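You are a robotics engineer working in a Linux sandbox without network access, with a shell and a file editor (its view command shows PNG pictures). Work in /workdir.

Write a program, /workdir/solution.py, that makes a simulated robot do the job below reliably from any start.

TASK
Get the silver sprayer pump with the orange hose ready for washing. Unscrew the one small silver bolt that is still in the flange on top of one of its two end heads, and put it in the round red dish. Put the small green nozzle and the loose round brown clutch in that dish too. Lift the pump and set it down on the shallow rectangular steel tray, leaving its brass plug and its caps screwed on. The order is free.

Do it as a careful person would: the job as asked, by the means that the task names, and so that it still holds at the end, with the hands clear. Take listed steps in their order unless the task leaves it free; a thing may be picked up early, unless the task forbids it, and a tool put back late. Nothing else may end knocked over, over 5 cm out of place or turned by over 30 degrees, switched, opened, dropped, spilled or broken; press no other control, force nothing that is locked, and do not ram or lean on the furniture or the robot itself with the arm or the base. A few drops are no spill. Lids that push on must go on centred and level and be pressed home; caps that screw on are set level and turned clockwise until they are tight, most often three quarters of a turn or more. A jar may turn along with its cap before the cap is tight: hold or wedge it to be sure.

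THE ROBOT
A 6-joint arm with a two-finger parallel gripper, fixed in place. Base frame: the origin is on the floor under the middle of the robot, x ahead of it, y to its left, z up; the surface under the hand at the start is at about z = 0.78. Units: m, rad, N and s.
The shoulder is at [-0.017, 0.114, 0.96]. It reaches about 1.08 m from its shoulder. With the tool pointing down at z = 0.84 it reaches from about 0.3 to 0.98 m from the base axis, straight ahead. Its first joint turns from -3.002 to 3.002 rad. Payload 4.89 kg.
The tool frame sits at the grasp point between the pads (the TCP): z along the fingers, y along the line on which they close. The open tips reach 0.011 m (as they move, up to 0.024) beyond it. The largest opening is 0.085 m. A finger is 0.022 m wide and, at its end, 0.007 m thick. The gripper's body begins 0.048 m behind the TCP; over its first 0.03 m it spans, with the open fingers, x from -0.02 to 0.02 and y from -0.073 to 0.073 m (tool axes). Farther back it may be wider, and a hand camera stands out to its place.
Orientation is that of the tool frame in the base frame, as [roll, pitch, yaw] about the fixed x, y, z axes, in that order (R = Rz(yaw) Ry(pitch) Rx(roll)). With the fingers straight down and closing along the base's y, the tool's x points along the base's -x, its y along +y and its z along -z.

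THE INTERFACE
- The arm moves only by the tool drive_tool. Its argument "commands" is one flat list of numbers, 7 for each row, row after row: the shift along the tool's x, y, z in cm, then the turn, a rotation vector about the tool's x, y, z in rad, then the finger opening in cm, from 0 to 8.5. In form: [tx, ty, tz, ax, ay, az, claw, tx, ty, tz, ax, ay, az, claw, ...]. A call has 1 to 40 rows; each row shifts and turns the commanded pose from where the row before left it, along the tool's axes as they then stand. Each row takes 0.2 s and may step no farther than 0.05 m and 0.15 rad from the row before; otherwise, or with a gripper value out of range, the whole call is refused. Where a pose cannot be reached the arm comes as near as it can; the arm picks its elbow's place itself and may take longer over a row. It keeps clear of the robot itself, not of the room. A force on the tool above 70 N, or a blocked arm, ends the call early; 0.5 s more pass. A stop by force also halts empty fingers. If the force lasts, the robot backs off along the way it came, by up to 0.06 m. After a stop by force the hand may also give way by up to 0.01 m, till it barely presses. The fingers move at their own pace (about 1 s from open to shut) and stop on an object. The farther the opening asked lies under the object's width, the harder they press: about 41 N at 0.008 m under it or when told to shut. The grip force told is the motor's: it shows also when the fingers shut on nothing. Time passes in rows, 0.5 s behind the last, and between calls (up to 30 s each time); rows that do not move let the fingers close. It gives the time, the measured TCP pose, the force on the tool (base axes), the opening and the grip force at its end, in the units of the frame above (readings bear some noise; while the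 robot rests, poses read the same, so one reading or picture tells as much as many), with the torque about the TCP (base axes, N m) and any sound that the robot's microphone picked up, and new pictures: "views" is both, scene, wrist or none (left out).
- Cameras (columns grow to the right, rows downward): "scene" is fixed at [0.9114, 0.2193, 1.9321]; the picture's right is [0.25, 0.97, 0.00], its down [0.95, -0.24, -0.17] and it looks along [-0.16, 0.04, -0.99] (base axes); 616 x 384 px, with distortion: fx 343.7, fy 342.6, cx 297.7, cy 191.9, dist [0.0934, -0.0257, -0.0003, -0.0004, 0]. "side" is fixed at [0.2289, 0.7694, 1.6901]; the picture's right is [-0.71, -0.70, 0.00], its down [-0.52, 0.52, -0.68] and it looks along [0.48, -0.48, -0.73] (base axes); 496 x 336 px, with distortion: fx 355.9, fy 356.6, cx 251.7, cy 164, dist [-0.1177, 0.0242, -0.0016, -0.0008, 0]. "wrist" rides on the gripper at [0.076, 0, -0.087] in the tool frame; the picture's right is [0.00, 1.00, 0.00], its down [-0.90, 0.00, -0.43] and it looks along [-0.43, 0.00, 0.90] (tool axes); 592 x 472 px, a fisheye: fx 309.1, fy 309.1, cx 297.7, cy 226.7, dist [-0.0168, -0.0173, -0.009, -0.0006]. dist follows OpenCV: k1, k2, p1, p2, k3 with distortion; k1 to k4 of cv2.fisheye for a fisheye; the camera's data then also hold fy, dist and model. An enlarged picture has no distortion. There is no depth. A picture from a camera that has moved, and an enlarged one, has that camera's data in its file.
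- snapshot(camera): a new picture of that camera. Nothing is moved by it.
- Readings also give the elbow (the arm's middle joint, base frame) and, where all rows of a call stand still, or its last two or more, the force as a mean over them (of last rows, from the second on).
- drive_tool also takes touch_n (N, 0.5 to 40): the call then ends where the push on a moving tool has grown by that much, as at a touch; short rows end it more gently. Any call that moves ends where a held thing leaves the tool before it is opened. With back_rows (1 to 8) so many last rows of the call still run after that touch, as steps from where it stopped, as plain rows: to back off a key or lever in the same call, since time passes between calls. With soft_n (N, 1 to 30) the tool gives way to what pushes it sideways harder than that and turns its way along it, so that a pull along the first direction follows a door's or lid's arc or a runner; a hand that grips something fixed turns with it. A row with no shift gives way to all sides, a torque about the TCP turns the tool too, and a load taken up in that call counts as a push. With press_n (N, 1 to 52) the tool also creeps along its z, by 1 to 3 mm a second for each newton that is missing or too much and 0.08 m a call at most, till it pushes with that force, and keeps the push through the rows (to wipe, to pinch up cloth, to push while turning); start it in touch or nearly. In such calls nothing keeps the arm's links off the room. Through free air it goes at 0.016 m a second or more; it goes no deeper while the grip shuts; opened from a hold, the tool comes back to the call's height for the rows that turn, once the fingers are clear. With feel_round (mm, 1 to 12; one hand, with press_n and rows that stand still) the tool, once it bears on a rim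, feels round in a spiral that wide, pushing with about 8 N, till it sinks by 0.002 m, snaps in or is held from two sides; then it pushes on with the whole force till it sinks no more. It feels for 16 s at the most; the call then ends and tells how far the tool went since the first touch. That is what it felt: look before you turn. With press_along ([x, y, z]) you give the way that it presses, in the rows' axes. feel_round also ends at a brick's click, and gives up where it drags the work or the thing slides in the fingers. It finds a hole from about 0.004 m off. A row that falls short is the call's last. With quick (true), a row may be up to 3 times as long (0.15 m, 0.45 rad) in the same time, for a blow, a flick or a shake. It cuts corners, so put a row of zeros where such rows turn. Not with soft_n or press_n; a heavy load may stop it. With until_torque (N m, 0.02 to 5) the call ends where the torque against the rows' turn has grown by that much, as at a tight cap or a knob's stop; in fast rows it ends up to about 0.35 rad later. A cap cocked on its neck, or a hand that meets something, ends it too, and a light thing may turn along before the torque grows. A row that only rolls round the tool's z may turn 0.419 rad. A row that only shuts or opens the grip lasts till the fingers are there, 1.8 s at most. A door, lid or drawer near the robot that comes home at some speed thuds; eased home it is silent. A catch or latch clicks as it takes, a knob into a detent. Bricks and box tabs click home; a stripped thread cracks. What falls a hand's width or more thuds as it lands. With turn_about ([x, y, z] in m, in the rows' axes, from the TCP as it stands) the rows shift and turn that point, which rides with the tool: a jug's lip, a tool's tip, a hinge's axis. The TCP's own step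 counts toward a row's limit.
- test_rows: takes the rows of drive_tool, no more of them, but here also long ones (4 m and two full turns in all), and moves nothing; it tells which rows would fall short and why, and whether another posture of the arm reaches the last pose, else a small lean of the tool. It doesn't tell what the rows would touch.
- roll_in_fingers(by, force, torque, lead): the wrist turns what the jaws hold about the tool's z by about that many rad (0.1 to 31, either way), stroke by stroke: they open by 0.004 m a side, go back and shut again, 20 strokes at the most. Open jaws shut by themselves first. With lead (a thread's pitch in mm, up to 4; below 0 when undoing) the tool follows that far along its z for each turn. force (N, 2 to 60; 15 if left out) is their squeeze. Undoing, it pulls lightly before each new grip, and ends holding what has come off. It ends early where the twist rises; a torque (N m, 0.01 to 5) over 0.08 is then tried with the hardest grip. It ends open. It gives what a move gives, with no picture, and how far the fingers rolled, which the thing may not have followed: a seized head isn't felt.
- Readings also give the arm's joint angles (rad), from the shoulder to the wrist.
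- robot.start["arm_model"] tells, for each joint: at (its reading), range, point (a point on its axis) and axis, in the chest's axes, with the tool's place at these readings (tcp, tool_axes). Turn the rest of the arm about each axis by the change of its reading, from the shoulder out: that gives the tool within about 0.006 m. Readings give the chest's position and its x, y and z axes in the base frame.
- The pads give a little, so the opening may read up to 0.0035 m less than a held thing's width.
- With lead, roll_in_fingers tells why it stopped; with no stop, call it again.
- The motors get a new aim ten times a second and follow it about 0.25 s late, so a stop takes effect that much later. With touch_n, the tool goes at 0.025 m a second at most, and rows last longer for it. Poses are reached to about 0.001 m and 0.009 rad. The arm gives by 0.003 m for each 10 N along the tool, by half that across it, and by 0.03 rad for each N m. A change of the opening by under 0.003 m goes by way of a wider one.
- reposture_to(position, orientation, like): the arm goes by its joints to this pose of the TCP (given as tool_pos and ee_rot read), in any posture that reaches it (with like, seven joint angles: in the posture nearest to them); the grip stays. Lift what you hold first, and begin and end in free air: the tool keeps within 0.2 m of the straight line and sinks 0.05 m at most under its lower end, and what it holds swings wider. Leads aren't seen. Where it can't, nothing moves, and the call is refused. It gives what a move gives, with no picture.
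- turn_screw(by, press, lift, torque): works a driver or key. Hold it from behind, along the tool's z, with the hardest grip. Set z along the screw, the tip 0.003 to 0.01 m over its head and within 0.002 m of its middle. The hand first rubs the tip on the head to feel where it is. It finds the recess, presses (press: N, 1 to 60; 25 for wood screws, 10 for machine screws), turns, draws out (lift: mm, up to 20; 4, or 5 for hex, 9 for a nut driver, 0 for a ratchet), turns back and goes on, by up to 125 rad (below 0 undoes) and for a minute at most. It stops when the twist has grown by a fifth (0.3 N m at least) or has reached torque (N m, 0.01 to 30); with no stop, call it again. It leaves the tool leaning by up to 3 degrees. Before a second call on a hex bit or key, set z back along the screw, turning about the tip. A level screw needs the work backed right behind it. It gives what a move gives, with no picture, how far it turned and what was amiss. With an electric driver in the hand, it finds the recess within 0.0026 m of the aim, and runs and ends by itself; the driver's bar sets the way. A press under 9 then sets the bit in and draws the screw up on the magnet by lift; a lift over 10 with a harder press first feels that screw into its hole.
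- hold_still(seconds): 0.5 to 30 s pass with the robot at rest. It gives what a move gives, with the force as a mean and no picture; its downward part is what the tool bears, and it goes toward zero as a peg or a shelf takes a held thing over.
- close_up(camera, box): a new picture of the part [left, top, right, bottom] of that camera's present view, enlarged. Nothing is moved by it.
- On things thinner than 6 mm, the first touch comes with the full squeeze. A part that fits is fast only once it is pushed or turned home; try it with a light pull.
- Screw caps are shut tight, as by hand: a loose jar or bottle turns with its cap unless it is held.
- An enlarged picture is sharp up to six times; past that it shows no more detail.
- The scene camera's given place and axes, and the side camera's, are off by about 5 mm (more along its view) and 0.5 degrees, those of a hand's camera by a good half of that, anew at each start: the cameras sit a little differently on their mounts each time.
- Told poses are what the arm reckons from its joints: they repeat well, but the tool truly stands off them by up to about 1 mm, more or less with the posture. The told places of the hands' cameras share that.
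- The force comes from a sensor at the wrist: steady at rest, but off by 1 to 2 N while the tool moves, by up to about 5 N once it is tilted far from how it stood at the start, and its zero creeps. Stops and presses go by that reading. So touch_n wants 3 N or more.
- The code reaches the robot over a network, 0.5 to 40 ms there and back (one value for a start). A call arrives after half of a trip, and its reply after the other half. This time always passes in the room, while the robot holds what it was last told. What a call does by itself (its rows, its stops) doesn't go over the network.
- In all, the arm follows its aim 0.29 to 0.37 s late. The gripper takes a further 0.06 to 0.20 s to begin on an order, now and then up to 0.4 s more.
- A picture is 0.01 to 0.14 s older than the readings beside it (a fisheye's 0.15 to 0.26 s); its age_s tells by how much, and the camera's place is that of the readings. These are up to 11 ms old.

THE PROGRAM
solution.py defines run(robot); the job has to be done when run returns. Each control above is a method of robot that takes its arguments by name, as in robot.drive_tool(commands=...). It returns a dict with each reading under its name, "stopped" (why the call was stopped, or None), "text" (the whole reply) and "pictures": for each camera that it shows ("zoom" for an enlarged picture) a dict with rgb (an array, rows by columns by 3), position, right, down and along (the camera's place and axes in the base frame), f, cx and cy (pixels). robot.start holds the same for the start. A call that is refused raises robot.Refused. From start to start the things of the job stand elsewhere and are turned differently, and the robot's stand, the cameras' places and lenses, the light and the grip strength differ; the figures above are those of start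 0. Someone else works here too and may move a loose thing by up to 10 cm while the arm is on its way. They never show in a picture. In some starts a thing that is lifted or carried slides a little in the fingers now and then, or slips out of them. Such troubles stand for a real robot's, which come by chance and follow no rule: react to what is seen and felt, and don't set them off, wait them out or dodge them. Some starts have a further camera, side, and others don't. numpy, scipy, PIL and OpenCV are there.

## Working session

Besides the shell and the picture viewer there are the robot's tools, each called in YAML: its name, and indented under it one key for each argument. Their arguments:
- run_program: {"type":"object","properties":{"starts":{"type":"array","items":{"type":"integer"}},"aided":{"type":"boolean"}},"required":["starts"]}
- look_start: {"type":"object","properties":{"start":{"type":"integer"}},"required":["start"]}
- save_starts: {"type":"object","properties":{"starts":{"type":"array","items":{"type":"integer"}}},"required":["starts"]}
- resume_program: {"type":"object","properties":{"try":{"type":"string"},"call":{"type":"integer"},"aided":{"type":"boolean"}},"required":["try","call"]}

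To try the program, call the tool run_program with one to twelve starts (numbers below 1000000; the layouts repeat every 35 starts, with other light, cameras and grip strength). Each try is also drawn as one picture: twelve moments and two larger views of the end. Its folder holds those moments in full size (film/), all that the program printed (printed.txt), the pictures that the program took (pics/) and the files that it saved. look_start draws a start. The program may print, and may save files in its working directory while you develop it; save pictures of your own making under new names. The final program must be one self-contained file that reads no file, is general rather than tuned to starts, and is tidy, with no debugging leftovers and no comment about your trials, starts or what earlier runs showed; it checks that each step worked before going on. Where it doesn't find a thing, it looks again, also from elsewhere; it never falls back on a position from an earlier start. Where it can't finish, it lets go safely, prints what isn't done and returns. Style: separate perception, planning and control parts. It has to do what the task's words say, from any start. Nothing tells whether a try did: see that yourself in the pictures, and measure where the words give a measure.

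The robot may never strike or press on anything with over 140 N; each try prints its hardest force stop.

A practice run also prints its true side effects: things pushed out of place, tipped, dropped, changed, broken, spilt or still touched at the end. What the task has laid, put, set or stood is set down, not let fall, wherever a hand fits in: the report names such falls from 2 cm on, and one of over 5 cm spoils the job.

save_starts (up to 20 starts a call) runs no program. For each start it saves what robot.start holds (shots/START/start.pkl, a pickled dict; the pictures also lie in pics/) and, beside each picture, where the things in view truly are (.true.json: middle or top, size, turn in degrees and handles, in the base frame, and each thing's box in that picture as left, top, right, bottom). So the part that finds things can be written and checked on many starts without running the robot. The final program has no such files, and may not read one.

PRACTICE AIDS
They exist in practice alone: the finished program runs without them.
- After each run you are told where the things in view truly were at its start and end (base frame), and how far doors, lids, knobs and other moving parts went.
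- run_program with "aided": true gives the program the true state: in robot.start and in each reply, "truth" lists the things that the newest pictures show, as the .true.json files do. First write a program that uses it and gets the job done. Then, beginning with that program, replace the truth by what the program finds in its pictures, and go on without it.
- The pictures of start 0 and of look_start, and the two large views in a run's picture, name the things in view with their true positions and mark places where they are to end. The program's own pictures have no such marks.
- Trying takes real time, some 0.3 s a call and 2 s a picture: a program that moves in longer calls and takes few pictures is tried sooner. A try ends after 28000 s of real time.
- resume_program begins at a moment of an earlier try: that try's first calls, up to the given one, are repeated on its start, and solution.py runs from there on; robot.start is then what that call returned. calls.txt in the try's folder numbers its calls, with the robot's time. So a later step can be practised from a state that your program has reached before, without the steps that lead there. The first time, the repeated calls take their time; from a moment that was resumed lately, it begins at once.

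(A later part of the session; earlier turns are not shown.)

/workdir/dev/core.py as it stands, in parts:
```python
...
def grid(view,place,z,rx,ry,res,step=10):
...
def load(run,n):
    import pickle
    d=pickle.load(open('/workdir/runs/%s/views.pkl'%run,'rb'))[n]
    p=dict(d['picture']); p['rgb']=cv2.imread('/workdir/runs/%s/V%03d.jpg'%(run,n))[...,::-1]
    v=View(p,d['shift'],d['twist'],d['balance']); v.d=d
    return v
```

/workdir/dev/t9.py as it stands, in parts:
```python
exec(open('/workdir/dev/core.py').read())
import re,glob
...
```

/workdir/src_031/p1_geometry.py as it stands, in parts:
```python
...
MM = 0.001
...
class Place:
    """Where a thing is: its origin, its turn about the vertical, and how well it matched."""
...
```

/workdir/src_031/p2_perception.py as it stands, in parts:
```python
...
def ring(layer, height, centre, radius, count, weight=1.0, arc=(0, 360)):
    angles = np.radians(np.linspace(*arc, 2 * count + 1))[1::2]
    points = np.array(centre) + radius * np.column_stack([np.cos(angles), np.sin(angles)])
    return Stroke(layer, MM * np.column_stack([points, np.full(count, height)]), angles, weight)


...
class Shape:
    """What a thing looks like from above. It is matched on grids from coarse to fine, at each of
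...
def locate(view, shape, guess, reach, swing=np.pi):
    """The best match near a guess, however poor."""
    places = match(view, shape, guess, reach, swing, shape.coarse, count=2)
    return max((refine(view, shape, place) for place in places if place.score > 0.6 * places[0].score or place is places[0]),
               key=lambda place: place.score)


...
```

View /workdir/v/a.png

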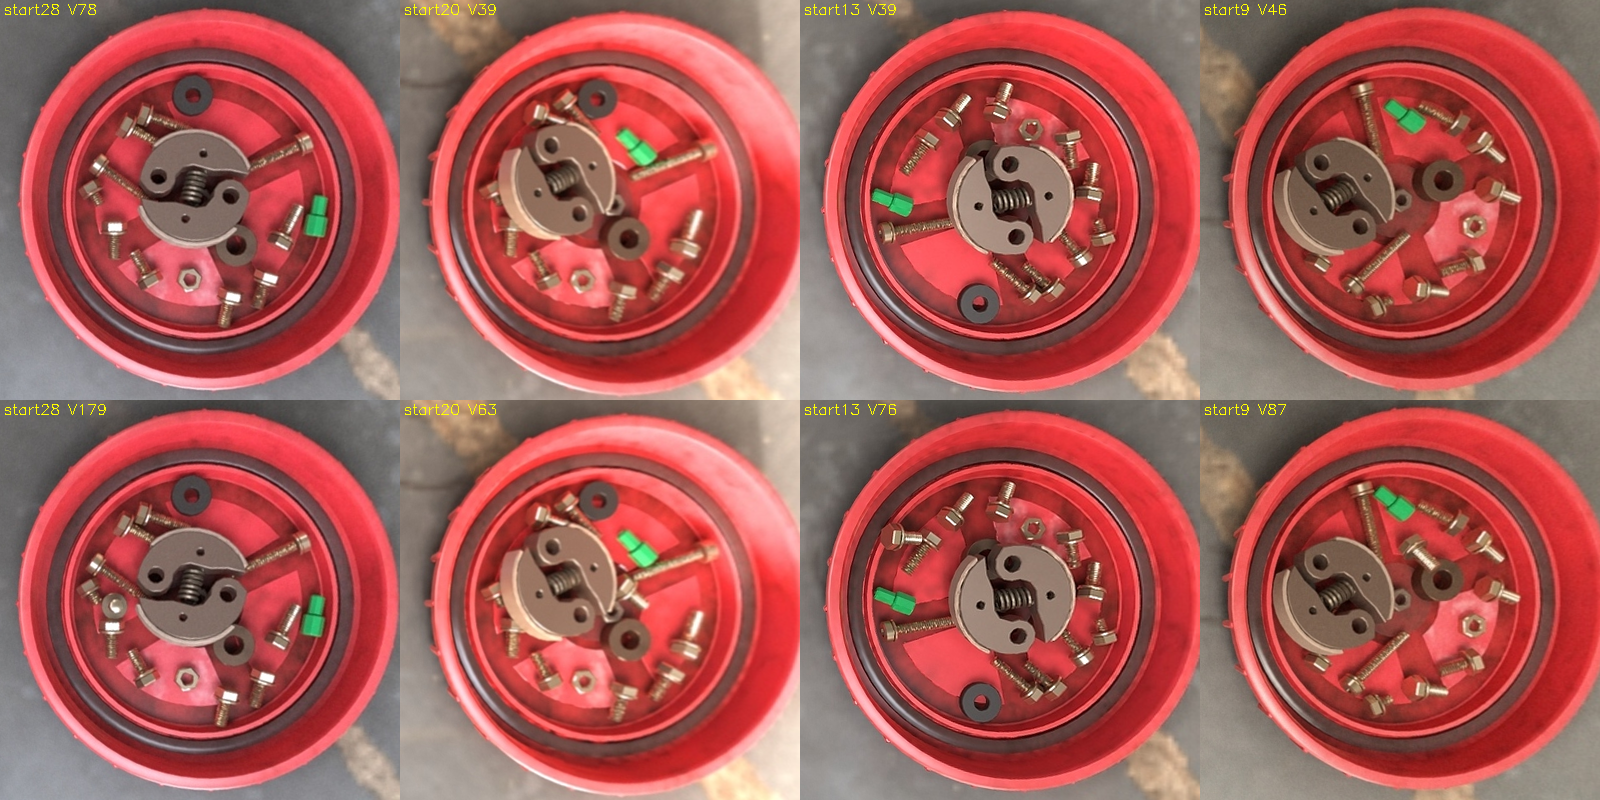

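```bash
cd /workdir && cat dev/core.py; grep -n 'locate V[0-9]* bolt P\|newcomers\|Slipped\|missed' runs/034_start28/log.txt | cut -c1-200; grep -n -B12 -A3 'missed the nozzle' runs/034_start9/log.txt | head -30 | cut -c1-200
```

```text
exec(open('/workdir/src/p1_geometry.py').read())
exec(open('/workdir/dev/dump.py').read())
exec(open('/workdir/src/p2_perception.py').read())
exec(open('/workdir/src/p2_shapes.py').read())
def grid(view,place,z,rx,ry,res,step=10):
    xs=np.arange(rx[0],rx[1],res);ys=np.arange(ry[1],ry[0],-res)
    X,Y=np.meshgrid(xs,ys); P=place.point(np.stack([X*MM,Y*MM,0*X],-1).reshape(-1,3)); P[:,2]=z
    uv=view.project(P).reshape(*X.shape,2).astype(np.float32)
    im=cv2.remap(view.rgb[...,::-1].copy(),uv,None,cv2.INTER_CUBIC)
    if step:
        o=im.copy()
        for g in np.arange(np.ceil(rx[0]/step),rx[1]/step):
            x=int(round((g*step-rx[0])/res)); cv2.line(o,(x,0),(x,len(ys)),(0,255,255) if g%5==0 else (255,200,0),1); cv2.putText(im,'%d'%round(g*step),(x-10,26),0,0.35,(0,255,255),1)
        for g in np.arange(np.ceil(ry[0]/step),ry[1]/step):
            y=int(round((ry[1]-g*step)/res)); cv2.line(o,(0,y),(len(xs),y),(0,255,255) if g%5==0 else (255,200,0),1); cv2.putText(im,'%d'%round(g*step),(0,y+4),0,0.35,(0,255,255),1)
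        im=cv2.addWeighted(im,0.78,o,0.22,0)
    return im
def overlay(view,shape,place,scale=1,im=None):
    im=cv2.resize(view.rgb[...,::-1],None,fx=scale,fy=scale,interpolation=cv2.INTER_CUBIC) if im is None else im
    for s in shape.strokes:
        P=at_height(place.pos,0)+turned(s.points,place.angle); P[:,2]+=place.pos[2]
        for u in (view.project(P)+0.5)*scale-0.5: cv2.circle(im,(int(round(u[0]*8)),int(round(u[1]*8))),8,(0,255,0) if s.layer=='edge' else (255,0,255) if s.weight>0 else (255,128,0),-1,cv2.LINE_AA,3)
    return im
def C(pic,n): return np.array(pic['truth'][n]['centre'])
def pump_true(d):
    dy=round((C(d['hover'],'sprayer pump')[1]-0.525)/0.05)*0.05
    return Place(np.array([0.805,0.5305+dy,BENCH]),0.14)
def calibrated():
    X=pickle.load(open('/workdir/dev/cal.pkl','rb')); D=data(); out={}
    for (s,d),q in zip(D.items(),X):
        R=lambda k:Rotation.from_euler('xyz',d[k.split('_')[0]]['tool'][1]).as_matrix()
        V={k:View(d[k],R(k)@(q[3:6]+[0,0,-2.2])*MM,R(k)@q[6:9]*0.001,View(d[k.split('_')[0]]).balance) for k in d}
        out[s]=(V,Place(pump_true(d).pos+np.array([q[0],q[1],0])*MM,0.14),d)
    return out
def tune(shape,cases,step=0.5*MM,n=6,dzs=(-4,-2,-1,0,1,2,4),blur=1*MM):
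    for si,st in enumerate(shape.strokes):
        best=[]
        c=st.points.mean(0); rad=apart(st.points,c).max(); m=int(rad/step)+n+4
        for dz in dzs:
            tot=0;per=[]
            for v,P in cases:
                cen=P.point(c+[0,0,dz*MM]); pl=Plan(v,cen,m,step,blur)
                g=np.stack(np.meshgrid(np.arange(-n,n+1),np.arange(-n,n+1),0,indexing='ij'),-1)[:,:,0]*step
                pts=turned((st.points-c)[:,None,None]+g,P.angle)/step+m
                dirs=np.rint((st.across+P.angle)/np.pi*DIRECTIONS).astype(int)%DIRECTIONS
                sc=np.mean([cv2.remap(pl.layer(int(k) if st.layer=='edge' else st.layer),p[...,1].astype(np.float32),p[...,0].astype(np.float32),1) for p,k in zip(pts,dirs)],0)
                tot=tot+sc*np.sign(st.weight)
                per.append(sc[n,n])
            tot/=len(cases); i,j=np.unravel_index(np.argmax(tot-0.002*np.hypot(g[...,0],g[...,1])/MM),tot.shape)
            best.append((tot[i,j],dz,(i-n)*step/MM,(j-n)*step/MM))
            if dz==0: now=np.array(per)
        print(si,st.layer,np.round(c*1000),'now %.2f'%now.mean(),'best %.2f dz %g du %.1f dv %.1f'%max(best))
def load(run,n):
    import pickle
    d=pickle.load(open('/workdir/runs/%s/views.pkl'%run,'rb'))[n]
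    p=dict(d['picture']); p['rgb']=cv2.imread('/workdir/runs/%s/V%03d.jpg'%(run,n))[...,::-1]
    v=View(p,d['shift'],d['twist'],d['balance']); v.d=d
    return v
53:  51.4   ! take Trouble('the fingers have missed the clutch')
54:  51.4  ! fetch Trouble('the fingers have missed the clutch')
55:  51.4 ! put_in_dish Trouble('the fingers have missed the clutch')
89:  77.8  ! lay_in_dish Slipped('what the fingers held has slipped out')
90:  77.8 ! put_in_dish Slipped('what the fingers held has slipped out')
122: 102.6  ! lay_in_dish Slipped('what the fingers held has slipped out')
123: 102.6 ! put_in_dish Slipped('what the fingers held has slipped out')
197: 164.5  ! lay_in_dish Slipped('what the fingers held has slipped out')
198: 164.5 ! put_in_dish Slipped('what the fingers held has slipped out')
274: 246.0  ! lift_pump Slipped('what the fingers held has slipped out')
275: 246.0 ! set_pump_in_tray Slipped('what the fingers held has slipped out')
575: 743.4  ! lay_in_dish Slipped('what the fingers held has slipped out')
576: 743.4 ! put_in_dish Slipped('what the fingers held has slipped out')
614: 773.9    newcomers V106 V124 [714.5 202.4 780. ] -> [[546.1 259.4 780. ] [795.3 233.3 780. ]] 
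615: 773.9    locate V125 bolt P(795.3 233.3 780.0 a0.0 s0.00) 0.005 0.3 -> P(792.8 234.8 780.0 a0.0 s0.43) 
620: 778.4    locate V127 bolt P(792.8 234.8 780.0 a0.0 s0.43) 0.008 0.3 -> P(790.3 239.3 780.0 a0.0 s0.49) 
626: 787.3   ! take Trouble('the fingers have missed the bolt')
627: 787.3  ! fetch Trouble('the fingers have missed the bolt')
628: 787.3 ! put_in_dish Trouble('the fingers have missed the bolt')
666: 819.5    locate V140 bolt P(792.8 234.8 780.0 a0.0 s0.43) 0.005 0.3 -> P(796.3 233.3 780.0 a0.0 s0.63) 
671: 823.7    locate V142 bolt P(796.3 233.3 780.0 a0.0 s0.63) 0.008 0.3 -> P(794.3 237.8 780.0 a0.0 s0.48) 
677: 832.6   ! take Trouble('the fingers have missed the bolt')
678: 832.6  ! fetch Trouble('the fingers have missed the bolt')
679: 832.6 ! put_in_dish Trouble('the fingers have missed the bolt')
717: 865.0    locate V155 bolt P(792.8 234.8 780.0 a0.0 s0.43) 0.005 0.3 -> P(799.8 230.3 780.0 a0.0 s0.32) 
722: 869.2    locate V157 bolt P(799.8 230.3 780.0 a0.0 s0.32) 0.008 0.3 -> P(802.8 236.8 780.0 a0.0 s0.41) 
728: 877.8   ! take Trouble('the fingers have missed the bolt')
729: 877.8  ! fetch Trouble('the fingers have missed the bolt')
730: 877.8 ! put_in_dish Trouble('the fingers have missed the bolt')
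793: 925.8    locate V174 bolt P(792.8 234.8 780.0 a0.0 s0.43) 0.005 0.3 -> P(799.3 231.3 780.0 a0.0 s0.29) 
798: 930.0    locate V176 bolt P(799.3 231.3 780.0 a0.0 s0.29) 0.008 0.3 -> P(799.8 227.3 780.0 a0.0 s0.39) 
79-  72.7    locate V22 nozzle P(644.2 358.2 780.0 a21.7 s0.82) 0.13 -> P(645.4 358.3 780.0 a21.6 s0.83) 
80-  72.7    locate V23 nozzle P(645.4 358.3 780.0 a21.6 s0.83) 0.008 0.3 -> P(645.0 359.5 780.0 a22.3 s0.87) 
81-  72.7   find -> [V22 P(645.0 359.5 780.0 a22.3 s0.87)] 
82-  72.7   > take  nozzle V22 P(645.0 359.5 780.0 a22.3 s0.87)
83-  72.7    plan_grasp nozzle P(645.0 359.5 780.0 a22.3 s0.87) V22 arr -> T(645.0 359.5 804.4 y22.3 l0.0) 
84-  72.7    . #50 rows 6  -> [645.4 360.  864.7] F[0.7 0.6 0.3] Mz 0.01 w26.4 
85-  74.9    locate V25 nozzle P(645.0 359.5 780.0 a22.3 s0.87) 0.008 0.3 -> P(645.0 359.5 780.0 a21.7 s0.83) 
86-  74.9    . #53 rows 1  -> [645.7 360.2 863.7] F[0.1 0.4 0.5] Mz 0.00 w26.4 
87-  75.9    . #54 rows 11 touch -> [645.4 360.  810.2] F[0.5 0.3 0.3] Mz 0.02 w26.4 
88-  78.7    . #55 rows 9 touch -> [645.5 360.3 804.4] F[ 0.5 -0.2  0.7] Mz 0.01 w26.4 stopped in row 9: the force on the tool changed by as much as was asked; the commanded pos
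89-  80.9    . #56 rows 2  -> [644.5 358.9 805.4] F[-0.2  0.5  0.4] Mz 0.00 w26.4 
90-  82.0    . #57 rows 3  -> [644.5 358.9 805.4] F[0.  0.7 0.1] Mz -0.01 w0.0 
91:  83.8   ! take Trouble('the fingers have missed the nozzle')
92:  83.8  ! fetch Trouble('the fingers have missed the nozzle')
93:  83.8 ! put_in_dish Trouble('the fingers have missed the nozzle')
94-  83.8 > let_go 
95-  83.8  > release 
96-  83.8   . #58 rows 3  -> [644.5 358.9 805.5] F[0.  0.4 0.3] Mz 0.00 w8.1 
```

```bash
cd /workdir && cat > dev/t10.py <<'E'
exec(open('/workdir/dev/core.py').read())
ims=[]
for n,x,y in [(125,792.8,234.8),(127,790.3,239.3),(140,796.3,233.3),(142,794.3,237.8),(155,799.8,230.3),(157,802.8,236.8),(174,799.3,231.3),(176,799.8,227.3)]:
    v=load('034_start28',n); c=Place(np.array([797,233,780])*MM)
    im=grid(v,c,0.785,(-25,25),(-25,25),0.125,0)
    cv2.circle(im,(int((x-797+25)*8),int((25-(y-233))*8)),4,(0,255,0),-1); cv2.putText(im,'V%d'%n,(3,14),0,0.5,(0,255,255),1)
    ims.append(im)
cv2.imwrite('v/a.png',np.vstack([np.hstack(ims[0::2]),np.hstack(ims[1::2])]))
E
python3 dev/t10.py; sed -n 92,100p runs/034_start9/log.txt | cut -c1-150; grep -n 'nozzle P' runs/034_start9/log.txt | sed -n 5,14p | cut -c1-150
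```

```text
  83.8  ! fetch Trouble('the fingers have missed the nozzle')
  83.8 ! put_in_dish Trouble('the fingers have missed the nozzle')
  83.8 > let_go 
  83.8  > release 
  83.8   . #58 rows 3  -> [644.5 358.9 805.5] F[0.  0.4 0.3] Mz 0.00 w8.1 
  85.4   . #59 rows 6  -> [645.  358.9 835.2] F[ 0.7  0.  -0.3] Mz 0.00 w8.1 
  87.2  . #60 rows 5  -> [644.7 359.2 999.6] F[ 0.3  0.7 -0.2] Mz 0.02 w8.1 
  88.9 > put_in_dish  nozzle
  88.9  > find  dish
85:  74.9    locate V25 nozzle P(645.0 359.5 780.0 a22.3 s0.87) 0.008 0.3 -> P(645.0 359.5 780.0 a21.7 s0.83) 
106:  93.7  > fetch  nozzle P(1043.7 44.4 780.0 a0.0 s0.77)
110:  98.8    locate V28 nozzle P(645.0 359.5 780.0 a22.3 s0.87) 0.13 -> P(691.0 330.3 780.0 a48.2 s0.84) 
112: 100.3    locate V29 nozzle P(691.0 330.3 780.0 a48.2 s0.84) 0.13 -> P(691.4 330.3 780.0 a43.8 s0.84) 
113: 100.3    locate V30 nozzle P(691.4 330.3 780.0 a43.8 s0.84) 0.008 0.3 -> P(691.4 331.1 780.0 a45.0 s0.89) 
116: 100.3    plan_grasp nozzle P(691.4 331.1 780.0 a45.0 s0.89) V29 arr -> T(691.4 331.1 804.4 y45.0 l0.0) 
118: 103.1    locate V32 nozzle P(691.4 331.1 780.0 a45.0 s0.89) 0.008 0.3 -> P(691.7 331.4 780.0 a45.3 s0.86) 
126: 111.5  > lay_in_dish  nozzle P(1043.7 44.4 780.0 a0.0 s0.77)  0.0244
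127: 111.5   plan_release nozzle P(1043.7 44.4 780.0 a0.0 s0.77)  [[1013.6   44.5   26.   800. ]] -> T(1036.3 90.4 824.3 y-37.5 l25.8) 
```

View /workdir/v/a.png

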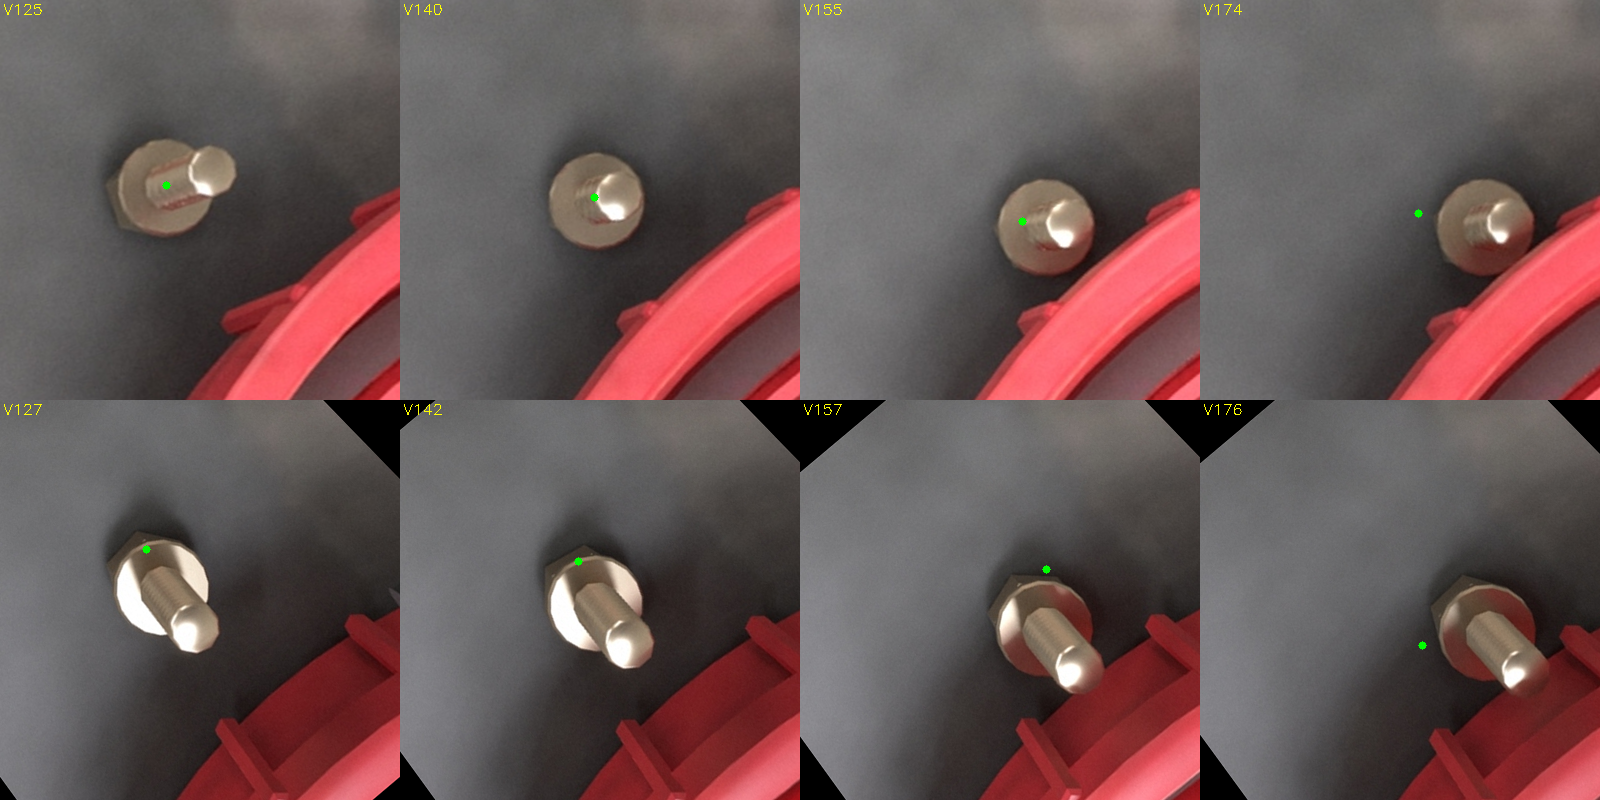

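```bash
cd /workdir && grep -H 'locate V[0-9]* bolt P' runs/*/log.txt | cut -c1-170; ls dev; sed -n 1,30p dev/t8.py
```

```text
runs/026_start20/log.txt: 473.1    locate V48 bolt P(1017.7 62.6 780.0 a0.0 s0.00) 0.13 -> P(1094.2 -34.3 780.0 a-108.0 s0.37) 
runs/026_start20/log.txt: 474.9    locate V49 bolt P(1094.2 -34.3 780.0 a-108.0 s0.37) 0.13 -> P(1091.2 -38.2 780.0 a69.5 s0.28) 
runs/026_start20/log.txt: 474.9    locate V50 bolt P(1091.2 -38.2 780.0 a69.5 s0.28) 0.008 0.3 -> P(1096.3 -36.7 780.0 a65.4 s0.21) 
runs/026_start20/log.txt: 484.0    locate V52 bolt P(896.1 556.3 780.0 a-76.1 s0.39) 0.13 -> P(857.1 513.7 780.0 a77.7 s0.37) 
runs/026_start20/log.txt: 485.6    locate V53 bolt P(857.1 513.7 780.0 a77.7 s0.37) 0.13 -> P(850.8 531.1 780.0 a-82.5 s0.36) 
runs/026_start20/log.txt: 485.6    locate V54 bolt P(850.8 531.1 780.0 a-82.5 s0.36) 0.008 0.3 -> P(856.5 534.4 780.0 a-82.5 s0.33) 
runs/026_start20/log.txt: 488.3    locate V55 bolt P(834.9 275.2 780.0 a7.8 s0.38) 0.13 -> P(959.7 367.6 780.0 a21.3 s0.35) 
runs/026_start20/log.txt: 490.1    locate V56 bolt P(959.7 367.6 780.0 a21.3 s0.35) 0.13 -> P(1088.4 454.9 780.0 a116.9 s0.39) 
runs/026_start20/log.txt: 491.9    locate V57 bolt P(1088.4 454.9 780.0 a116.9 s0.39) 0.13 -> P(1170.0 334.6 780.0 a10.7 s0.28) 
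runs/026_start20/log.txt: 491.9    locate V58 bolt P(1170.0 334.6 780.0 a10.7 s0.28) 0.008 0.3 -> P(1168.2 338.5 780.0 a38.5 s0.28) 
runs/026_start20/log.txt: 509.8    locate V62 bolt P(895.7 510.8 780.0 a97.6 s0.35) 0.13 -> P(850.1 538.1 780.0 a-79.3 s0.39) 
runs/026_start20/log.txt: 511.4    locate V63 bolt P(850.1 538.1 780.0 a-79.3 s0.39) 0.13 -> P(857.3 526.7 780.0 a-84.1 s0.35) 
runs/026_start20/log.txt: 511.4    locate V64 bolt P(857.3 526.7 780.0 a-84.1 s0.35) 0.008 0.3 -> P(863.3 529.7 780.0 a-82.5 s0.35) 
runs/026_start20/log.txt: 519.0    locate V66 bolt P(315.2 827.1 780.0 a157.4 s0.44) 0.13 -> P(316.4 829.2 780.0 a161.7 s0.39) 
runs/026_start20/log.txt: 519.0    locate V67 bolt P(316.4 829.2 780.0 a161.7 s0.39) 0.008 0.3 -> P(316.1 830.1 780.0 a159.7 s0.33) 
runs/026_start20/log.txt: 520.8    locate V68 bolt P(233.6 787.8 780.0 a-19.2 s0.39) 0.13 -> P(315.2 828.9 780.0 a-198.3 s0.39) 
runs/026_start20/log.txt: 522.6    locate V69 bolt P(315.2 828.9 780.0 a-198.3 s0.39) 0.13 -> P(316.1 828.9 780.0 a-200.3 s0.40) 
runs/026_start20/log.txt: 522.6    locate V70 bolt P(316.1 828.9 780.0 a-200.3 s0.40) 0.008 0.3 -> P(315.8 829.8 780.0 a-202.3 s0.33) 
runs/026_start20/log.txt: 527.3    locate V71 bolt P(726.5 408.6 780.0 a19.2 s0.38) 0.13 -> P(694.4 537.9 780.0 a108.9 s0.42) 
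runs/026_start20/log.txt: 529.3    locate V72 bolt P(694.4 537.9 780.0 a108.9 s0.42) 0.13 -> P(791.3 594.0 780.0 a218.2 s0.29) 
runs/026_start20/log.txt: 529.3    locate V73 bolt P(791.3 594.0 780.0 a218.2 s0.29) 0.008 0.3 -> P(796.1 591.6 780.0 a224.0 s0.23) 
runs/026_start20/log.txt: 536.4    locate V75 bolt P(607.3 126.0 780.0 a5.3 s0.38) 0.13 -> P(561.7 30.0 780.0 a-74.0 s0.32) 
runs/026_start20/log.txt: 539.4    locate V76 bolt P(561.7 30.0 780.0 a-74.0 s0.32) 0.13 -> P(562.6 31.8 780.0 a-80.9 s0.33) 
runs/026_start20/log.txt: 539.4    locate V77 bolt P(562.6 31.8 780.0 a-80.9 s0.33) 0.008 0.3 -> P(560.2 31.8 780.0 a-76.9 s0.44) 
runs/026_start20/log.txt: 540.9    locate V78 bolt P(563.2 30.0 780.0 a-79.9 s0.37) 0.13 -> P(562.0 32.1 780.0 a-76.7 s0.32) 
runs/026_start20/log.txt: 540.9    locate V79 bolt P(562.0 32.1 780.0 a-76.7 s0.32) 0.008 0.3 -> P(559.9 31.8 780.0 a-74.7 s0.42) 
runs/026_start20/log.txt: 543.1    locate V80 bolt P(606.4 174.3 780.0 a-5.3 s0.35) 0.13 -> P(732.4 261.0 780.0 a18.1 s0.30) 
runs/026_start20/log.txt: 545.3    locate V81 bolt P(732.4 261.0 780.0 a18.1 s0.30) 0.13 -> P(857.5 282.0 780.0 a114.7 s0.36) 
runs/026_start20/log.txt: 547.3    locate V82 bolt P(857.5 282.0 780.0 a114.7 s0.36) 0.13 -> P(783.1 373.8 780.0 a193.0 s0.35) 
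runs/026_start20/log.txt: 547.3    locate V83 bolt P(783.1 373.8 780.0 a193.0 s0.35) 0.008 0.3 -> P(784.0 374.4 780.0 a190.3 s0.32) 
runs/026_start20/log.txt: 554.6    locate V86 bolt P(1017.7 62.6 780.0 a0.0 s0.00) 0.13 -> P(1093.9 -34.0 780.0 a-110.1 s0.33) 
runs/026_start20/log.txt: 556.4    locate V87 bolt P(1093.9 -34.0 780.0 a-110.1 s0.33) 0.13 -> P(1035.7 -24.7 780.0 a-9.6 s0.32) 
runs/026_start20/log.txt: 559.0    locate V88 bolt P(1035.7 -24.7 780.0 a-9.6 s0.32) 0.13 -> P(1036.0 -23.8 780.0 a-177.5 s0.28) 
runs/026_start20/log.txt: 559.0    locate V89 bolt P(1036.0 -23.8 780.0 a-177.5 s0.28) 0.008 0.3 -> P(1038.4 -22.0 780.0 a-178.4 s0.23) 
runs/026_start20/log.txt: 568.6    locate V91 bolt P(833.8 254.0 780.0 a3.2 s0.36) 0.13 -> P(957.1 357.5 780.0 a24.7 s0.31) 
runs/026_start20/log.txt: 570.6    locate V92 bolt P(957.1 357.5 780.0 a24.7 s0.31) 0.13 -> P(1083.7 458.6 780.0 a121.3 s0.36) 
runs/026_start20/log.txt: 573.5    locate V93 bolt P(1083.7 458.6 780.0 a121.3 s0.36) 0.13 -> P(1172.5 334.1 780.0 a17.2 s0.24) 
runs/026_start20/log.txt: 573.5    locate V94 bolt P(1172.5 334.1 780.0 a17.2 s0.24) 0.008 0.3 -> P(1169.8 337.7 780.0 a34.1 s0.26) 
runs/026_start20/log.txt: 594.0    locate V99 bolt P(315.0 827.3 780.0 a157.4 s0.45) 0.13 -> P(316.2 828.8 780.0 a161.7 s0.41) 
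runs/026_start20/log.txt: 594.0    locate V100 bolt P(316.2 828.8 780.0 a161.7 s0.41) 0.008 0.3 -> P(315.9 830.0 780.0 a159.7 s0.33) 
runs/026_start20/log.txt: 595.8    locate V101 bolt P(233.7 788.0 780.0 a-19.2 s0.38) 0.13 -> P(315.0 828.8 780.0 a-198.3 s0.37) 
runs/026_start20/log.txt: 597.6    locate V102 bolt P(315.0 828.8 780.0 a-198.3 s0.37) 0.13 -> P(316.2 829.1 780.0 a-198.5 s0.41) 
runs/026_start20/log.txt: 597.6    locate V103 bolt P(316.2 829.1 780.0 a-198.5 s0.41) 0.008 0.3 -> P(315.9 829.7 780.0 a-202.1 s0.33) 
runs/026_start20/log.txt: 600.9    locate V104 bolt P(570.3 618.5 780.0 a53.9 s0.37) 0.13 -> P(677.4 746.3 780.0 a-43.2 s0.35) 
runs/026_start20/log.txt: 602.9    locate V105 bolt P(677.4 746.3 780.0 a-43.2 s0.35) 0.13 -> P(728.4 756.8 780.0 a-38.6 s0.39) 
runs/026_start20/log.txt: 604.2    locate V106 bolt P(728.4 756.8 780.0 a-38.6 s0.39) 0.13 -> P(716.7 793.1 780.0 a-40.9 s0.41) 
runs/026_start20/log.txt: 604.2    locate V107 bolt P(716.7 793.1 780.0 a-40.9 s0.41) 0.008 0.3 -> P(714.9 794.6 780.0 a-35.7 s0.35) 
runs/026_start20/log.txt: 613.4    locate V109 bolt P(611.1 104.0 780.0 a2.1 s0.37) 0.13 -> P(561.9 30.2 780.0 a-75.6 s0.31) 
runs/026_start20/log.txt: 615.2    locate V110 bolt P(561.9 30.2 780.0 a-75.6 s0.31) 0.13 -> P(562.8 31.4 780.0 a-80.9 s0.34) 
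runs/026_start20/log.txt: 615.2    locate V111 bolt P(562.8 31.4 780.0 a-80.9 s0.34) 0.008 0.3 -> P(560.1 31.7 780.0 a-73.7 s0.43) 
runs/026_start20/log.txt: 623.1    locate V114 bolt P(1017.7 62.6 780.0 a0.0 s0.00) 0.13 -> P(1094.2 -34.3 780.0 a-110.1 s0.32) 
runs/026_start20/log.txt: 625.0    locate V115 bolt P(1094.2 -34.3 780.0 a-110.1 s0.32) 0.13 -> P(1091.2 -38.8 780.0 a-288.7 s0.27) 
runs/026_start20/log.txt: 625.0    locate V116 bolt P(1091.2 -38.8 780.0 a-288.7 s0.27) 0.008 0.3 -> P(1096.3 -37.0 780.0 a-294.4 s0.21) 
runs/026_start20/log.txt: 633.1    locate V118 bolt P(895.6 556.2 780.0 a-76.5 s0.36) 0.13 -> P(854.5 527.4 780.0 a-76.5 s0.39) 
runs/026_start20/log.txt: 635.5    locate V119 bolt P(854.5 527.4 780.0 a-76.5 s0.39) 0.13 -> P(861.4 518.7 780.0 a77.4 s0.32) 
runs/026_start20/log.txt: 635.5    locate V120 bolt P(861.4 518.7 780.0 a77.4 s0.32) 0.008 0.3 -> P(864.4 515.7 780.0 a98.8 s0.28) 
runs/026_start20/log.txt: 659.6    locate V125 bolt P(315.4 827.0 780.0 a157.6 s0.46) 0.13 -> P(316.3 828.5 780.0 a161.3 s0.41) 
runs/026_start20/log.txt: 659.6    locate V126 bolt P(316.3 828.5 780.0 a161.3 s0.41) 0.008 0.3 -> P(315.7 828.8 780.0 a163.1 s0.32) 
runs/026_start20/log.txt: 661.5    locate V127 bolt P(233.8 787.7 780.0 a-19.2 s0.37) 0.13 -> P(315.1 828.8 780.0 a-198.3 s0.39) 
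runs/026_start20/log.txt: 663.4    locate V128 bolt P(315.1 828.8 780.0 a-198.3 s0.39) 0.13 -> P(316.3 828.8 780.0 a-200.3 s0.40) 
runs/026_start20/log.txt: 663.4    locate V129 bolt P(316.3 828.8 780.0 a-200.3 s0.40) 0.008 0.3 -> P(316.0 829.7 780.0 a-202.3 s0.33) 
runs/026_start20/log.txt: 669.1    locate V130 bolt P(726.7 408.5 780.0 a21.3 s0.37) 0.13 -> P(694.6 537.5 780.0 a109.7 s0.42) 
runs/026_start20/log.txt: 671.1    locate V131 bolt P(694.6 537.5 780.0 a109.7 s0.42) 0.13 -> P(706.0 544.4 780.0 a42.5 s0.31) 
runs/026_start20/log.txt: 671.1    locate V132 bolt P(706.0 544.4 780.0 a42.5 s0.31) 0.008 0.3 -> P(705.7 545.0 780.0 a42.0 s0.29) 
runs/026_start20/log.txt: 679.2    locate V134 bolt P(563.3 30.4 780.0 a-77.7 s0.35) 0.13 -> P(682.1 -25.7 780.0 a-159.7 s0.35) 
runs/026_start20/log.txt: 681.2    locate V135 bolt P(682.1 -25.7 780.0 a-159.7 s0.35) 0.13 -> P(647.6 30.4 780.0 a-198.5 s0.41) 
runs/026_start20/log.txt: 682.8    locate V136 bolt P(647.6 30.4 780.0 a-198.5 s0.41) 0.13 -> P(648.2 28.6 780.0 a-188.9 s0.39) 
runs/026_start20/log.txt: 682.8    locate V137 bolt P(648.2 28.6 780.0 a-188.9 s0.39) 0.008 0.3 -> P(648.5 29.8 780.0 a-186.8 s0.31) 
runs/026_start20/log.txt: 691.4    locate V140 bolt P(1017.7 62.6 780.0 a0.0 s0.00) 0.13 -> P(1092.1 -41.2 780.0 a74.0 s0.30) 
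runs/026_start20/log.txt: 693.2    locate V141 bolt P(1092.1 -41.2 780.0 a74.0 s0.30) 0.13 -> P(1091.2 -37.9 780.0 a68.7 s0.31) 
runs/026_start20/log.txt: 693.2    locate V142 bolt P(1091.2 -37.9 780.0 a68.7 s0.31) 0.008 0.3 -> P(1092.4 -31.6 780.0 a68.4 s0.36) 
runs/026_start20/log.txt: 702.8    locate V144 bolt P(895.1 556.0 780.0 a-73.5 s0.38) 0.13 -> P(854.9 527.5 780.0 a-76.5 s0.35) 
runs/026_start20/log.txt: 702.8    locate V145 bolt P(854.9 527.5 780.0 a-76.5 s0.35) 0.008 0.3 -> P(853.4 528.7 780.0 a-82.2 s0.34) 
runs/026_start20/log.txt: 719.6    locate V149 bolt P(895.7 510.9 780.0 a96.6 s0.36) 0.13 -> P(850.7 538.2 780.0 a-76.1 s0.39) 
runs/026_start20/log.txt: 721.2    locate V150 bolt P(850.7 538.2 780.0 a-76.1 s0.39) 0.13 -> P(857.3 525.9 780.0 a-82.5 s0.37) 
runs/026_start20/log.txt: 721.2    locate V151 bolt P(857.3 525.9 780.0 a-82.5 s0.37) 0.008 0.3 -> P(859.4 528.3 780.0 a-83.2 s0.32) 
runs/026_start20/log.txt: 729.8    locate V153 bolt P(314.6 827.3 780.0 a157.6 s0.45) 0.13 -> P(316.1 828.8 780.0 a161.3 s0.39) 
runs/026_start20/log.txt: 729.8    locate V154 bolt P(316.1 828.8 780.0 a161.3 s0.39) 0.008 0.3 -> P(315.8 829.7 780.0 a157.7 s0.32) 
runs/026_start20/log.txt: 733.2    locate V155 bolt P(731.6 778.4 780.0 a-54.2 s0.41) 0.13 -> P(704.3 767.9 780.0 a-32.9 s0.40) 
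runs/026_start20/log.txt: 733.2    locate V156 bolt P(704.3 767.9 780.0 a-32.9 s0.40) 0.008 0.3 -> P(704.6 769.7 780.0 a-40.4 s0.26) 
runs/026_start20/log.txt: 734.7    locate V157 bolt P(696.2 752.9 780.0 a117.0 s0.40) 0.13 -> P(720.8 764.6 780.0 a-41.6 s0.38) 
runs/026_start20/log.txt: 734.7    locate V158 bolt P(720.8 764.6 780.0 a-41.6 s0.38) 0.008 0.3 -> P(719.9 767.9 780.0 a-36.0 s0.24) 
runs/026_start20/log.txt: 742.7    locate V160 bolt P(563.4 30.5 780.0 a-79.9 s0.37) 0.13 -> P(649.8 29.6 780.0 a-199.4 s0.31) 
runs/026_start20/log.txt: 744.5    locate V161 bolt P(649.8 29.6 780.0 a-199.4 s0.31) 0.13 -> P(648.6 29.0 780.0 a-188.9 s0.37) 
runs/026_start20/log.txt: 744.5    locate V162 bolt P(648.6 29.0 780.0 a-188.9 s0.37) 0.008 0.3 -> P(649.8 34.1 780.0 a-195.4 s0.27) 
runs/026_start20/log.txt: 751.9    locate V165 bolt P(1017.7 62.6 780.0 a0.0 s0.00) 0.13 -> P(1071.1 -15.4 780.0 a22.4 s0.34) 
runs/026_start20/log.txt: 753.7    locate V166 bolt P(1071.1 -15.4 780.0 a22.4 s0.34) 0.13 -> P(1082.2 7.1 780.0 a171.1 s0.24) 
runs/026_start20/log.txt: 753.7    locate V167 bolt P(1082.2 7.1 780.0 a171.1 s0.24) 0.008 0.3 -> P(1082.5 8.3 780.0 a166.4 s0.16) 
runs/026_start20/log.txt: 761.6    locate V169 bolt P(896.7 555.7 780.0 a-76.1 s0.40) 0.13 -> P(857.4 513.4 780.0 a77.7 s0.38) 
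runs/026_start20/log.txt: 763.2    locate V170 bolt P(857.4 513.4 780.0 a77.7 s0.38) 0.13 -> P(741.3 490.9 780.0 a-74.0 s0.33) 
runs/026_start20/log.txt: 765.0    locate V171 bolt P(741.3 490.9 780.0 a-74.0 s0.33) 0.13 -> P(765.9 488.2 780.0 a-76.3 s0.28) 
runs/026_start20/log.txt: 765.0    locate V172 bolt P(765.9 488.2 780.0 a-76.3 s0.28) 0.008 0.3 -> P(765.9 488.8 780.0 a-80.2 s0.36) 
runs/026_start20/log.txt: 775.2    locate V175 bolt P(647.4 31.6 780.0 a165.9 s0.35) 0.13 -> P(561.3 31.6 780.0 a278.9 s0.33) 
runs/026_start20/log.txt: 777.0    locate V176 bolt P(561.3 31.6 780.0 a278.9 s0.33) 0.13 -> P(648.9 29.2 780.0 a155.8 s0.29) 
runs/026_start20/log.txt: 777.0    locate V177 bolt P(648.9 29.2 780.0 a155.8 s0.29) 0.008 0.3 -> P(648.6 30.4 780.0 a170.3 s0.29) 
runs/026_start20/log.txt: 788.2    locate V180 bolt P(315.2 827.2 780.0 a157.4 s0.45) 0.13 -> P(316.1 829.0 780.0 a161.7 s0.40) 
runs/026_start20/log.txt: 788.2    locate V181 bolt P(316.1 829.0 780.0 a161.7 s0.40) 0.008 0.3 -> P(316.1 830.2 780.0 a159.7 s0.33) 
runs/026_start20/log.txt: 791.7    locate V182 bolt P(696.8 753.4 780.0 a122.0 s0.44) 0.13 -> P(770.6 756.4 780.0 a130.7 s0.41) 
runs/026_start20/log.txt: 793.3    locate V183 bolt P(770.6 756.4 780.0 a130.7 s0.41) 0.13 -> P(656.0 791.2 780.0 a-29.5 s0.40) 
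runs/026_start20/log.txt: 795.1    locate V184 bolt P(656.0 791.2 780.0 a-29.5 s0.40) 0.13 -> P(702.5 786.1 780.0 a-84.7 s0.33) 
runs/026_start20/log.txt: 795.1    locate V185 bolt P(702.5 786.1 780.0 a-84.7 s0.33) 0.008 0.3 -> P(701.3 784.9 780.0 a-76.7 s0.25) 
runs/026_start20/log.txt: 796.8    locate V186 bolt P(732.2 778.0 780.0 a-51.1 s0.38) 0.13 -> P(728.3 785.5 780.0 a-42.3 s0.41) 
runs/026_start20/log.txt: 796.8    locate V187 bolt P(728.3 785.5 780.0 a-42.3 s0.41) 0.008 0.3 -> P(726.5 785.5 780.0 a-49.1 s0.31) 
runs/026_start20/log.txt: 804.7    locate V189 bolt P(563.2 30.2 780.0 a-79.9 s0.36) 0.13 -> P(648.7 29.9 780.0 a-199.2 s0.35) 
runs/026_start20/log.txt: 806.5    locate V190 bolt P(648.7 29.9 780.0 a-199.2 s0.35) 0.13 -> P(648.4 29.0 780.0 a-188.0 s0.34) 
runs/026_start20/log.txt: 806.5    locate V191 bolt P(648.4 29.0 780.0 a-188.0 s0.34) 0.008 0.3 -> P(648.7 29.6 780.0 a-188.7 s0.27) 
runs/028_start20/log.txt:  90.1   locate V20 bolt P(963.7 87.8 780.0 a0.0 s0.00) 0.005 0.3 -> P(964.2 89.8 780.0 a0.0 s0.43) 
runs/028_start20/log.txt:  94.7   locate V22 bolt P(964.2 89.8 780.0 a0.0 s0.43) 0.008 0.3 -> P(964.2 90.3 780.0 a0.0 s0.39) 
runs/028_start20/log.txt: 121.2   locate V26 bolt P(1143.9 312.8 780.0 a0.0 s0.00) 0.005 0.3 -> P(1149.4 320.3 780.0 a0.0 s0.25) 
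runs/028_start20/log.txt: 129.6   locate V28 bolt P(1122.0 297.5 780.0 a0.0 s0.00) 0.005 0.3 -> P(1124.0 295.0 780.0 a0.0 s0.44) 
runs/028_start20/log.txt: 137.9   locate V30 bolt P(920.7 230.1 780.0 a0.0 s0.00) 0.005 0.3 -> P(920.2 228.6 780.0 a0.0 s0.33) 
runs/028_start20/log.txt: 140.3   locate V32 bolt P(920.2 228.6 780.0 a0.0 s0.33) 0.008 0.3 -> P(917.7 230.1 780.0 a0.0 s0.32) 
runs/028_start20/log.txt: 165.6   locate V36 bolt P(1065.2 62.6 780.0 a0.0 s0.00) 0.005 0.3 -> P(1063.7 67.1 780.0 a0.0 s0.49) 
runs/028_start20/log.txt: 170.0   locate V38 bolt P(1063.7 67.1 780.0 a0.0 s0.49) 0.008 0.3 -> P(1058.7 71.1 780.0 a0.0 s0.52) 
runs/028_start20/log.txt: 186.2   locate V41 bolt P(1149.8 58.5 780.0 a0.0 s0.00) 0.005 0.3 -> P(1148.8 65.0 780.0 a0.0 s0.18) 
runs/028_start20/log.txt: 186.2   locate V42 bolt P(1144.1 197.9 780.0 a0.0 s0.00) 0.005 0.3 -> P(1143.6 196.4 780.0 a0.0 s0.37) 
runs/028_start20/log.txt: 193.5   locate V44 bolt P(1155.8 314.1 780.0 a0.0 s0.00) 0.005 0.3 -> P(1151.3 314.6 780.0 a0.0 s0.22) 
runs/028_start5/log.txt:  85.6   locate V20 bolt P(1115.0 351.2 780.0 a0.0 s0.00) 0.005 0.3 -> P(1115.5 348.7 780.0 a0.0 s0.42) 
runs/028_start5/log.txt:  92.8   locate V22 bolt P(1143.2 126.9 780.0 a0.0 s0.00) 0.005 0.3 -> P(1141.7 124.4 780.0 a0.0 s0.30) 
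runs/028_start5/log.txt: 100.5   locate V24 bolt P(1234.1 -101.2 780.0 a0.0 s0.00) 0.005 0.3 -> P(1238.6 -98.7 780.0 a0.0 s0.27) 
runs/034_start28/log.txt: 773.9    locate V125 bolt P(795.3 233.3 780.0 a0.0 s0.00) 0.005 0.3 -> P(792.8 234.8 780.0 a0.0 s0.43) 
runs/034_start28/log.txt: 778.4    locate V127 bolt P(792.8 234.8 780.0 a0.0 s0.43) 0.008 0.3 -> P(790.3 239.3 780.0 a0.0 s0.49) 
runs/034_start28/log.txt: 819.5    locate V140 bolt P(792.8 234.8 780.0 a0.0 s0.43) 0.005 0.3 -> P(796.3 233.3 780.0 a0.0 s0.63) 
runs/034_start28/log.txt: 823.7    locate V142 bolt P(796.3 233.3 780.0 a0.0 s0.63) 0.008 0.3 -> P(794.3 237.8 780.0 a0.0 s0.48) 
runs/034_start28/log.txt: 865.0    locate V155 bolt P(792.8 234.8 780.0 a0.0 s0.43) 0.005 0.3 -> P(799.8 230.3 780.0 a0.0 s0.32) 
runs/034_start28/log.txt: 869.2    locate V157 bolt P(799.8 230.3 780.0 a0.0 s0.32) 0.008 0.3 -> P(802.8 236.8 780.0 a0.0 s0.41) 
runs/034_start28/log.txt: 925.8    locate V174 bolt P(792.8 234.8 780.0 a0.0 s0.43) 0.005 0.3 -> P(799.3 231.3 780.0 a0.0 s0.29) 
runs/034_start28/log.txt: 930.0    locate V176 bolt P(799.3 231.3 780.0 a0.0 s0.29) 0.008 0.3 -> P(799.8 227.3 780.0 a0.0 s0.39) 
ba.py
ba2.py
base.py
cal.pkl
collect.py
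core.py
dishes.py
dump.py
e1.py
e10.py
e11.py
e12.py
e13.py
e14.py
e15.py
e16.py
e2.py
e3.py
e4.py
e5.py
e6.py
e7.py
e8.py
e9.py
ed.py
list.py
m.py
mont.py
ortho.py
t1.py
t10.py
t2.py
t3.py
t4.py
t5.py
t6.py
t7.py
t8.py
t9.py
trace.py
x1.py
x2.py
x3.py
exec(open('/workdir/dev/core.py').read())
import pickle,re
views=[('029_start1',75),('029_start1',76),('029_start2',68),('029_start2',69)]
for r in ('026_start20','026_start2'):
    D=pickle.load(open('runs/%s/views.pkl'%r,'rb')); seen=[]
    for n,d in enumerate(D):
        p,y,l=d['pose']
        if d['picture'].get('model')=='fisheye' and p[2]>0.99 and all(np.linalg.norm(p-q)>0.08 for q in seen): seen.append(p); views.append((r,n))
print(len(views))
for sh in (CLUTCH,NOZZLE,DISH,PUMP,SPANNER):
    o=[]
    for r,n in views[:(8 if sh is SPANNER else 99)]:
        for p in candidates(load(r,n),sh): o.append((round(p.score,2),r[4:],n,int(p.pos[0]*1000),int(p.pos[1]*1000)))
    g={}
    for s,r,n,x,y in sorted(o,reverse=True):
        k=next((k for k in g if np.hypot(k[0]-x,k[1]-y)<40),None)
        if k is None: g[(x,y)]=(s,r,n)
    print(sh.name,sh.sure,list(g.items())[:9],flush=True)
```

```bash
cd /workdir && cat > dev/t10.py <<'E'
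exec(open('/workdir/dev/core.py').read())
NEW = Shape("bolt", [
    ring("busy", 5, (0, 0), 2.5, 8),
    ring("busy", 5, (0, 0), 5.5, 16, 2),
    ring("edge", 6, (0, 0), 6, 24, 2),
    ring("warm", 6, (0, 0), 3.5, 8, 1),
    ring("busy", 5, (0, 0), 12, 24, -1.5),
], coarse=1 * MM, fine=0.5 * MM, period=0.0, sure=0.2)
ims=[]
C=[('034_start28',)+c for c in [(125,792.8,234.8),(127,790.3,239.3),(140,796.3,233.3),(142,794.3,237.8),(155,799.8,230.3),(157,802.8,236.8),(174,799.3,231.3),(176,799.8,227.3)]]
C+=[('028_start20',)+c for c in [(20,964.2,89.8),(22,964.2,90.3),(30,920.2,228.6),(32,917.7,230.1),(36,1063.7,67.1),(38,1058.7,71.1)]]
for r,n,x,y in C:
    v=load(r,n); c=Place(np.array([x,y,780])*MM)
    im=grid(v,c,0.785,(-22,22),(-22,22),0.2,0)
    p=locate(v,NEW,c,8*MM); d=(p.pos-c.pos)/MM
    cv2.circle(im,(110,110),3,(0,255,0),-1); cv2.circle(im,(int(110+d[0]*5),int(110-d[1]*5)),3,(255,0,255),-1); cv2.putText(im,'V%d %.2f'%(n,p.score),(3,14),0,0.5,(0,255,255),1)
    ims.append(im)
cv2.imwrite('v/a.png',np.vstack([np.hstack(ims[0::2]),np.hstack(ims[1::2])]))
E
python3 dev/t10.py
```

```text
(no output)
```

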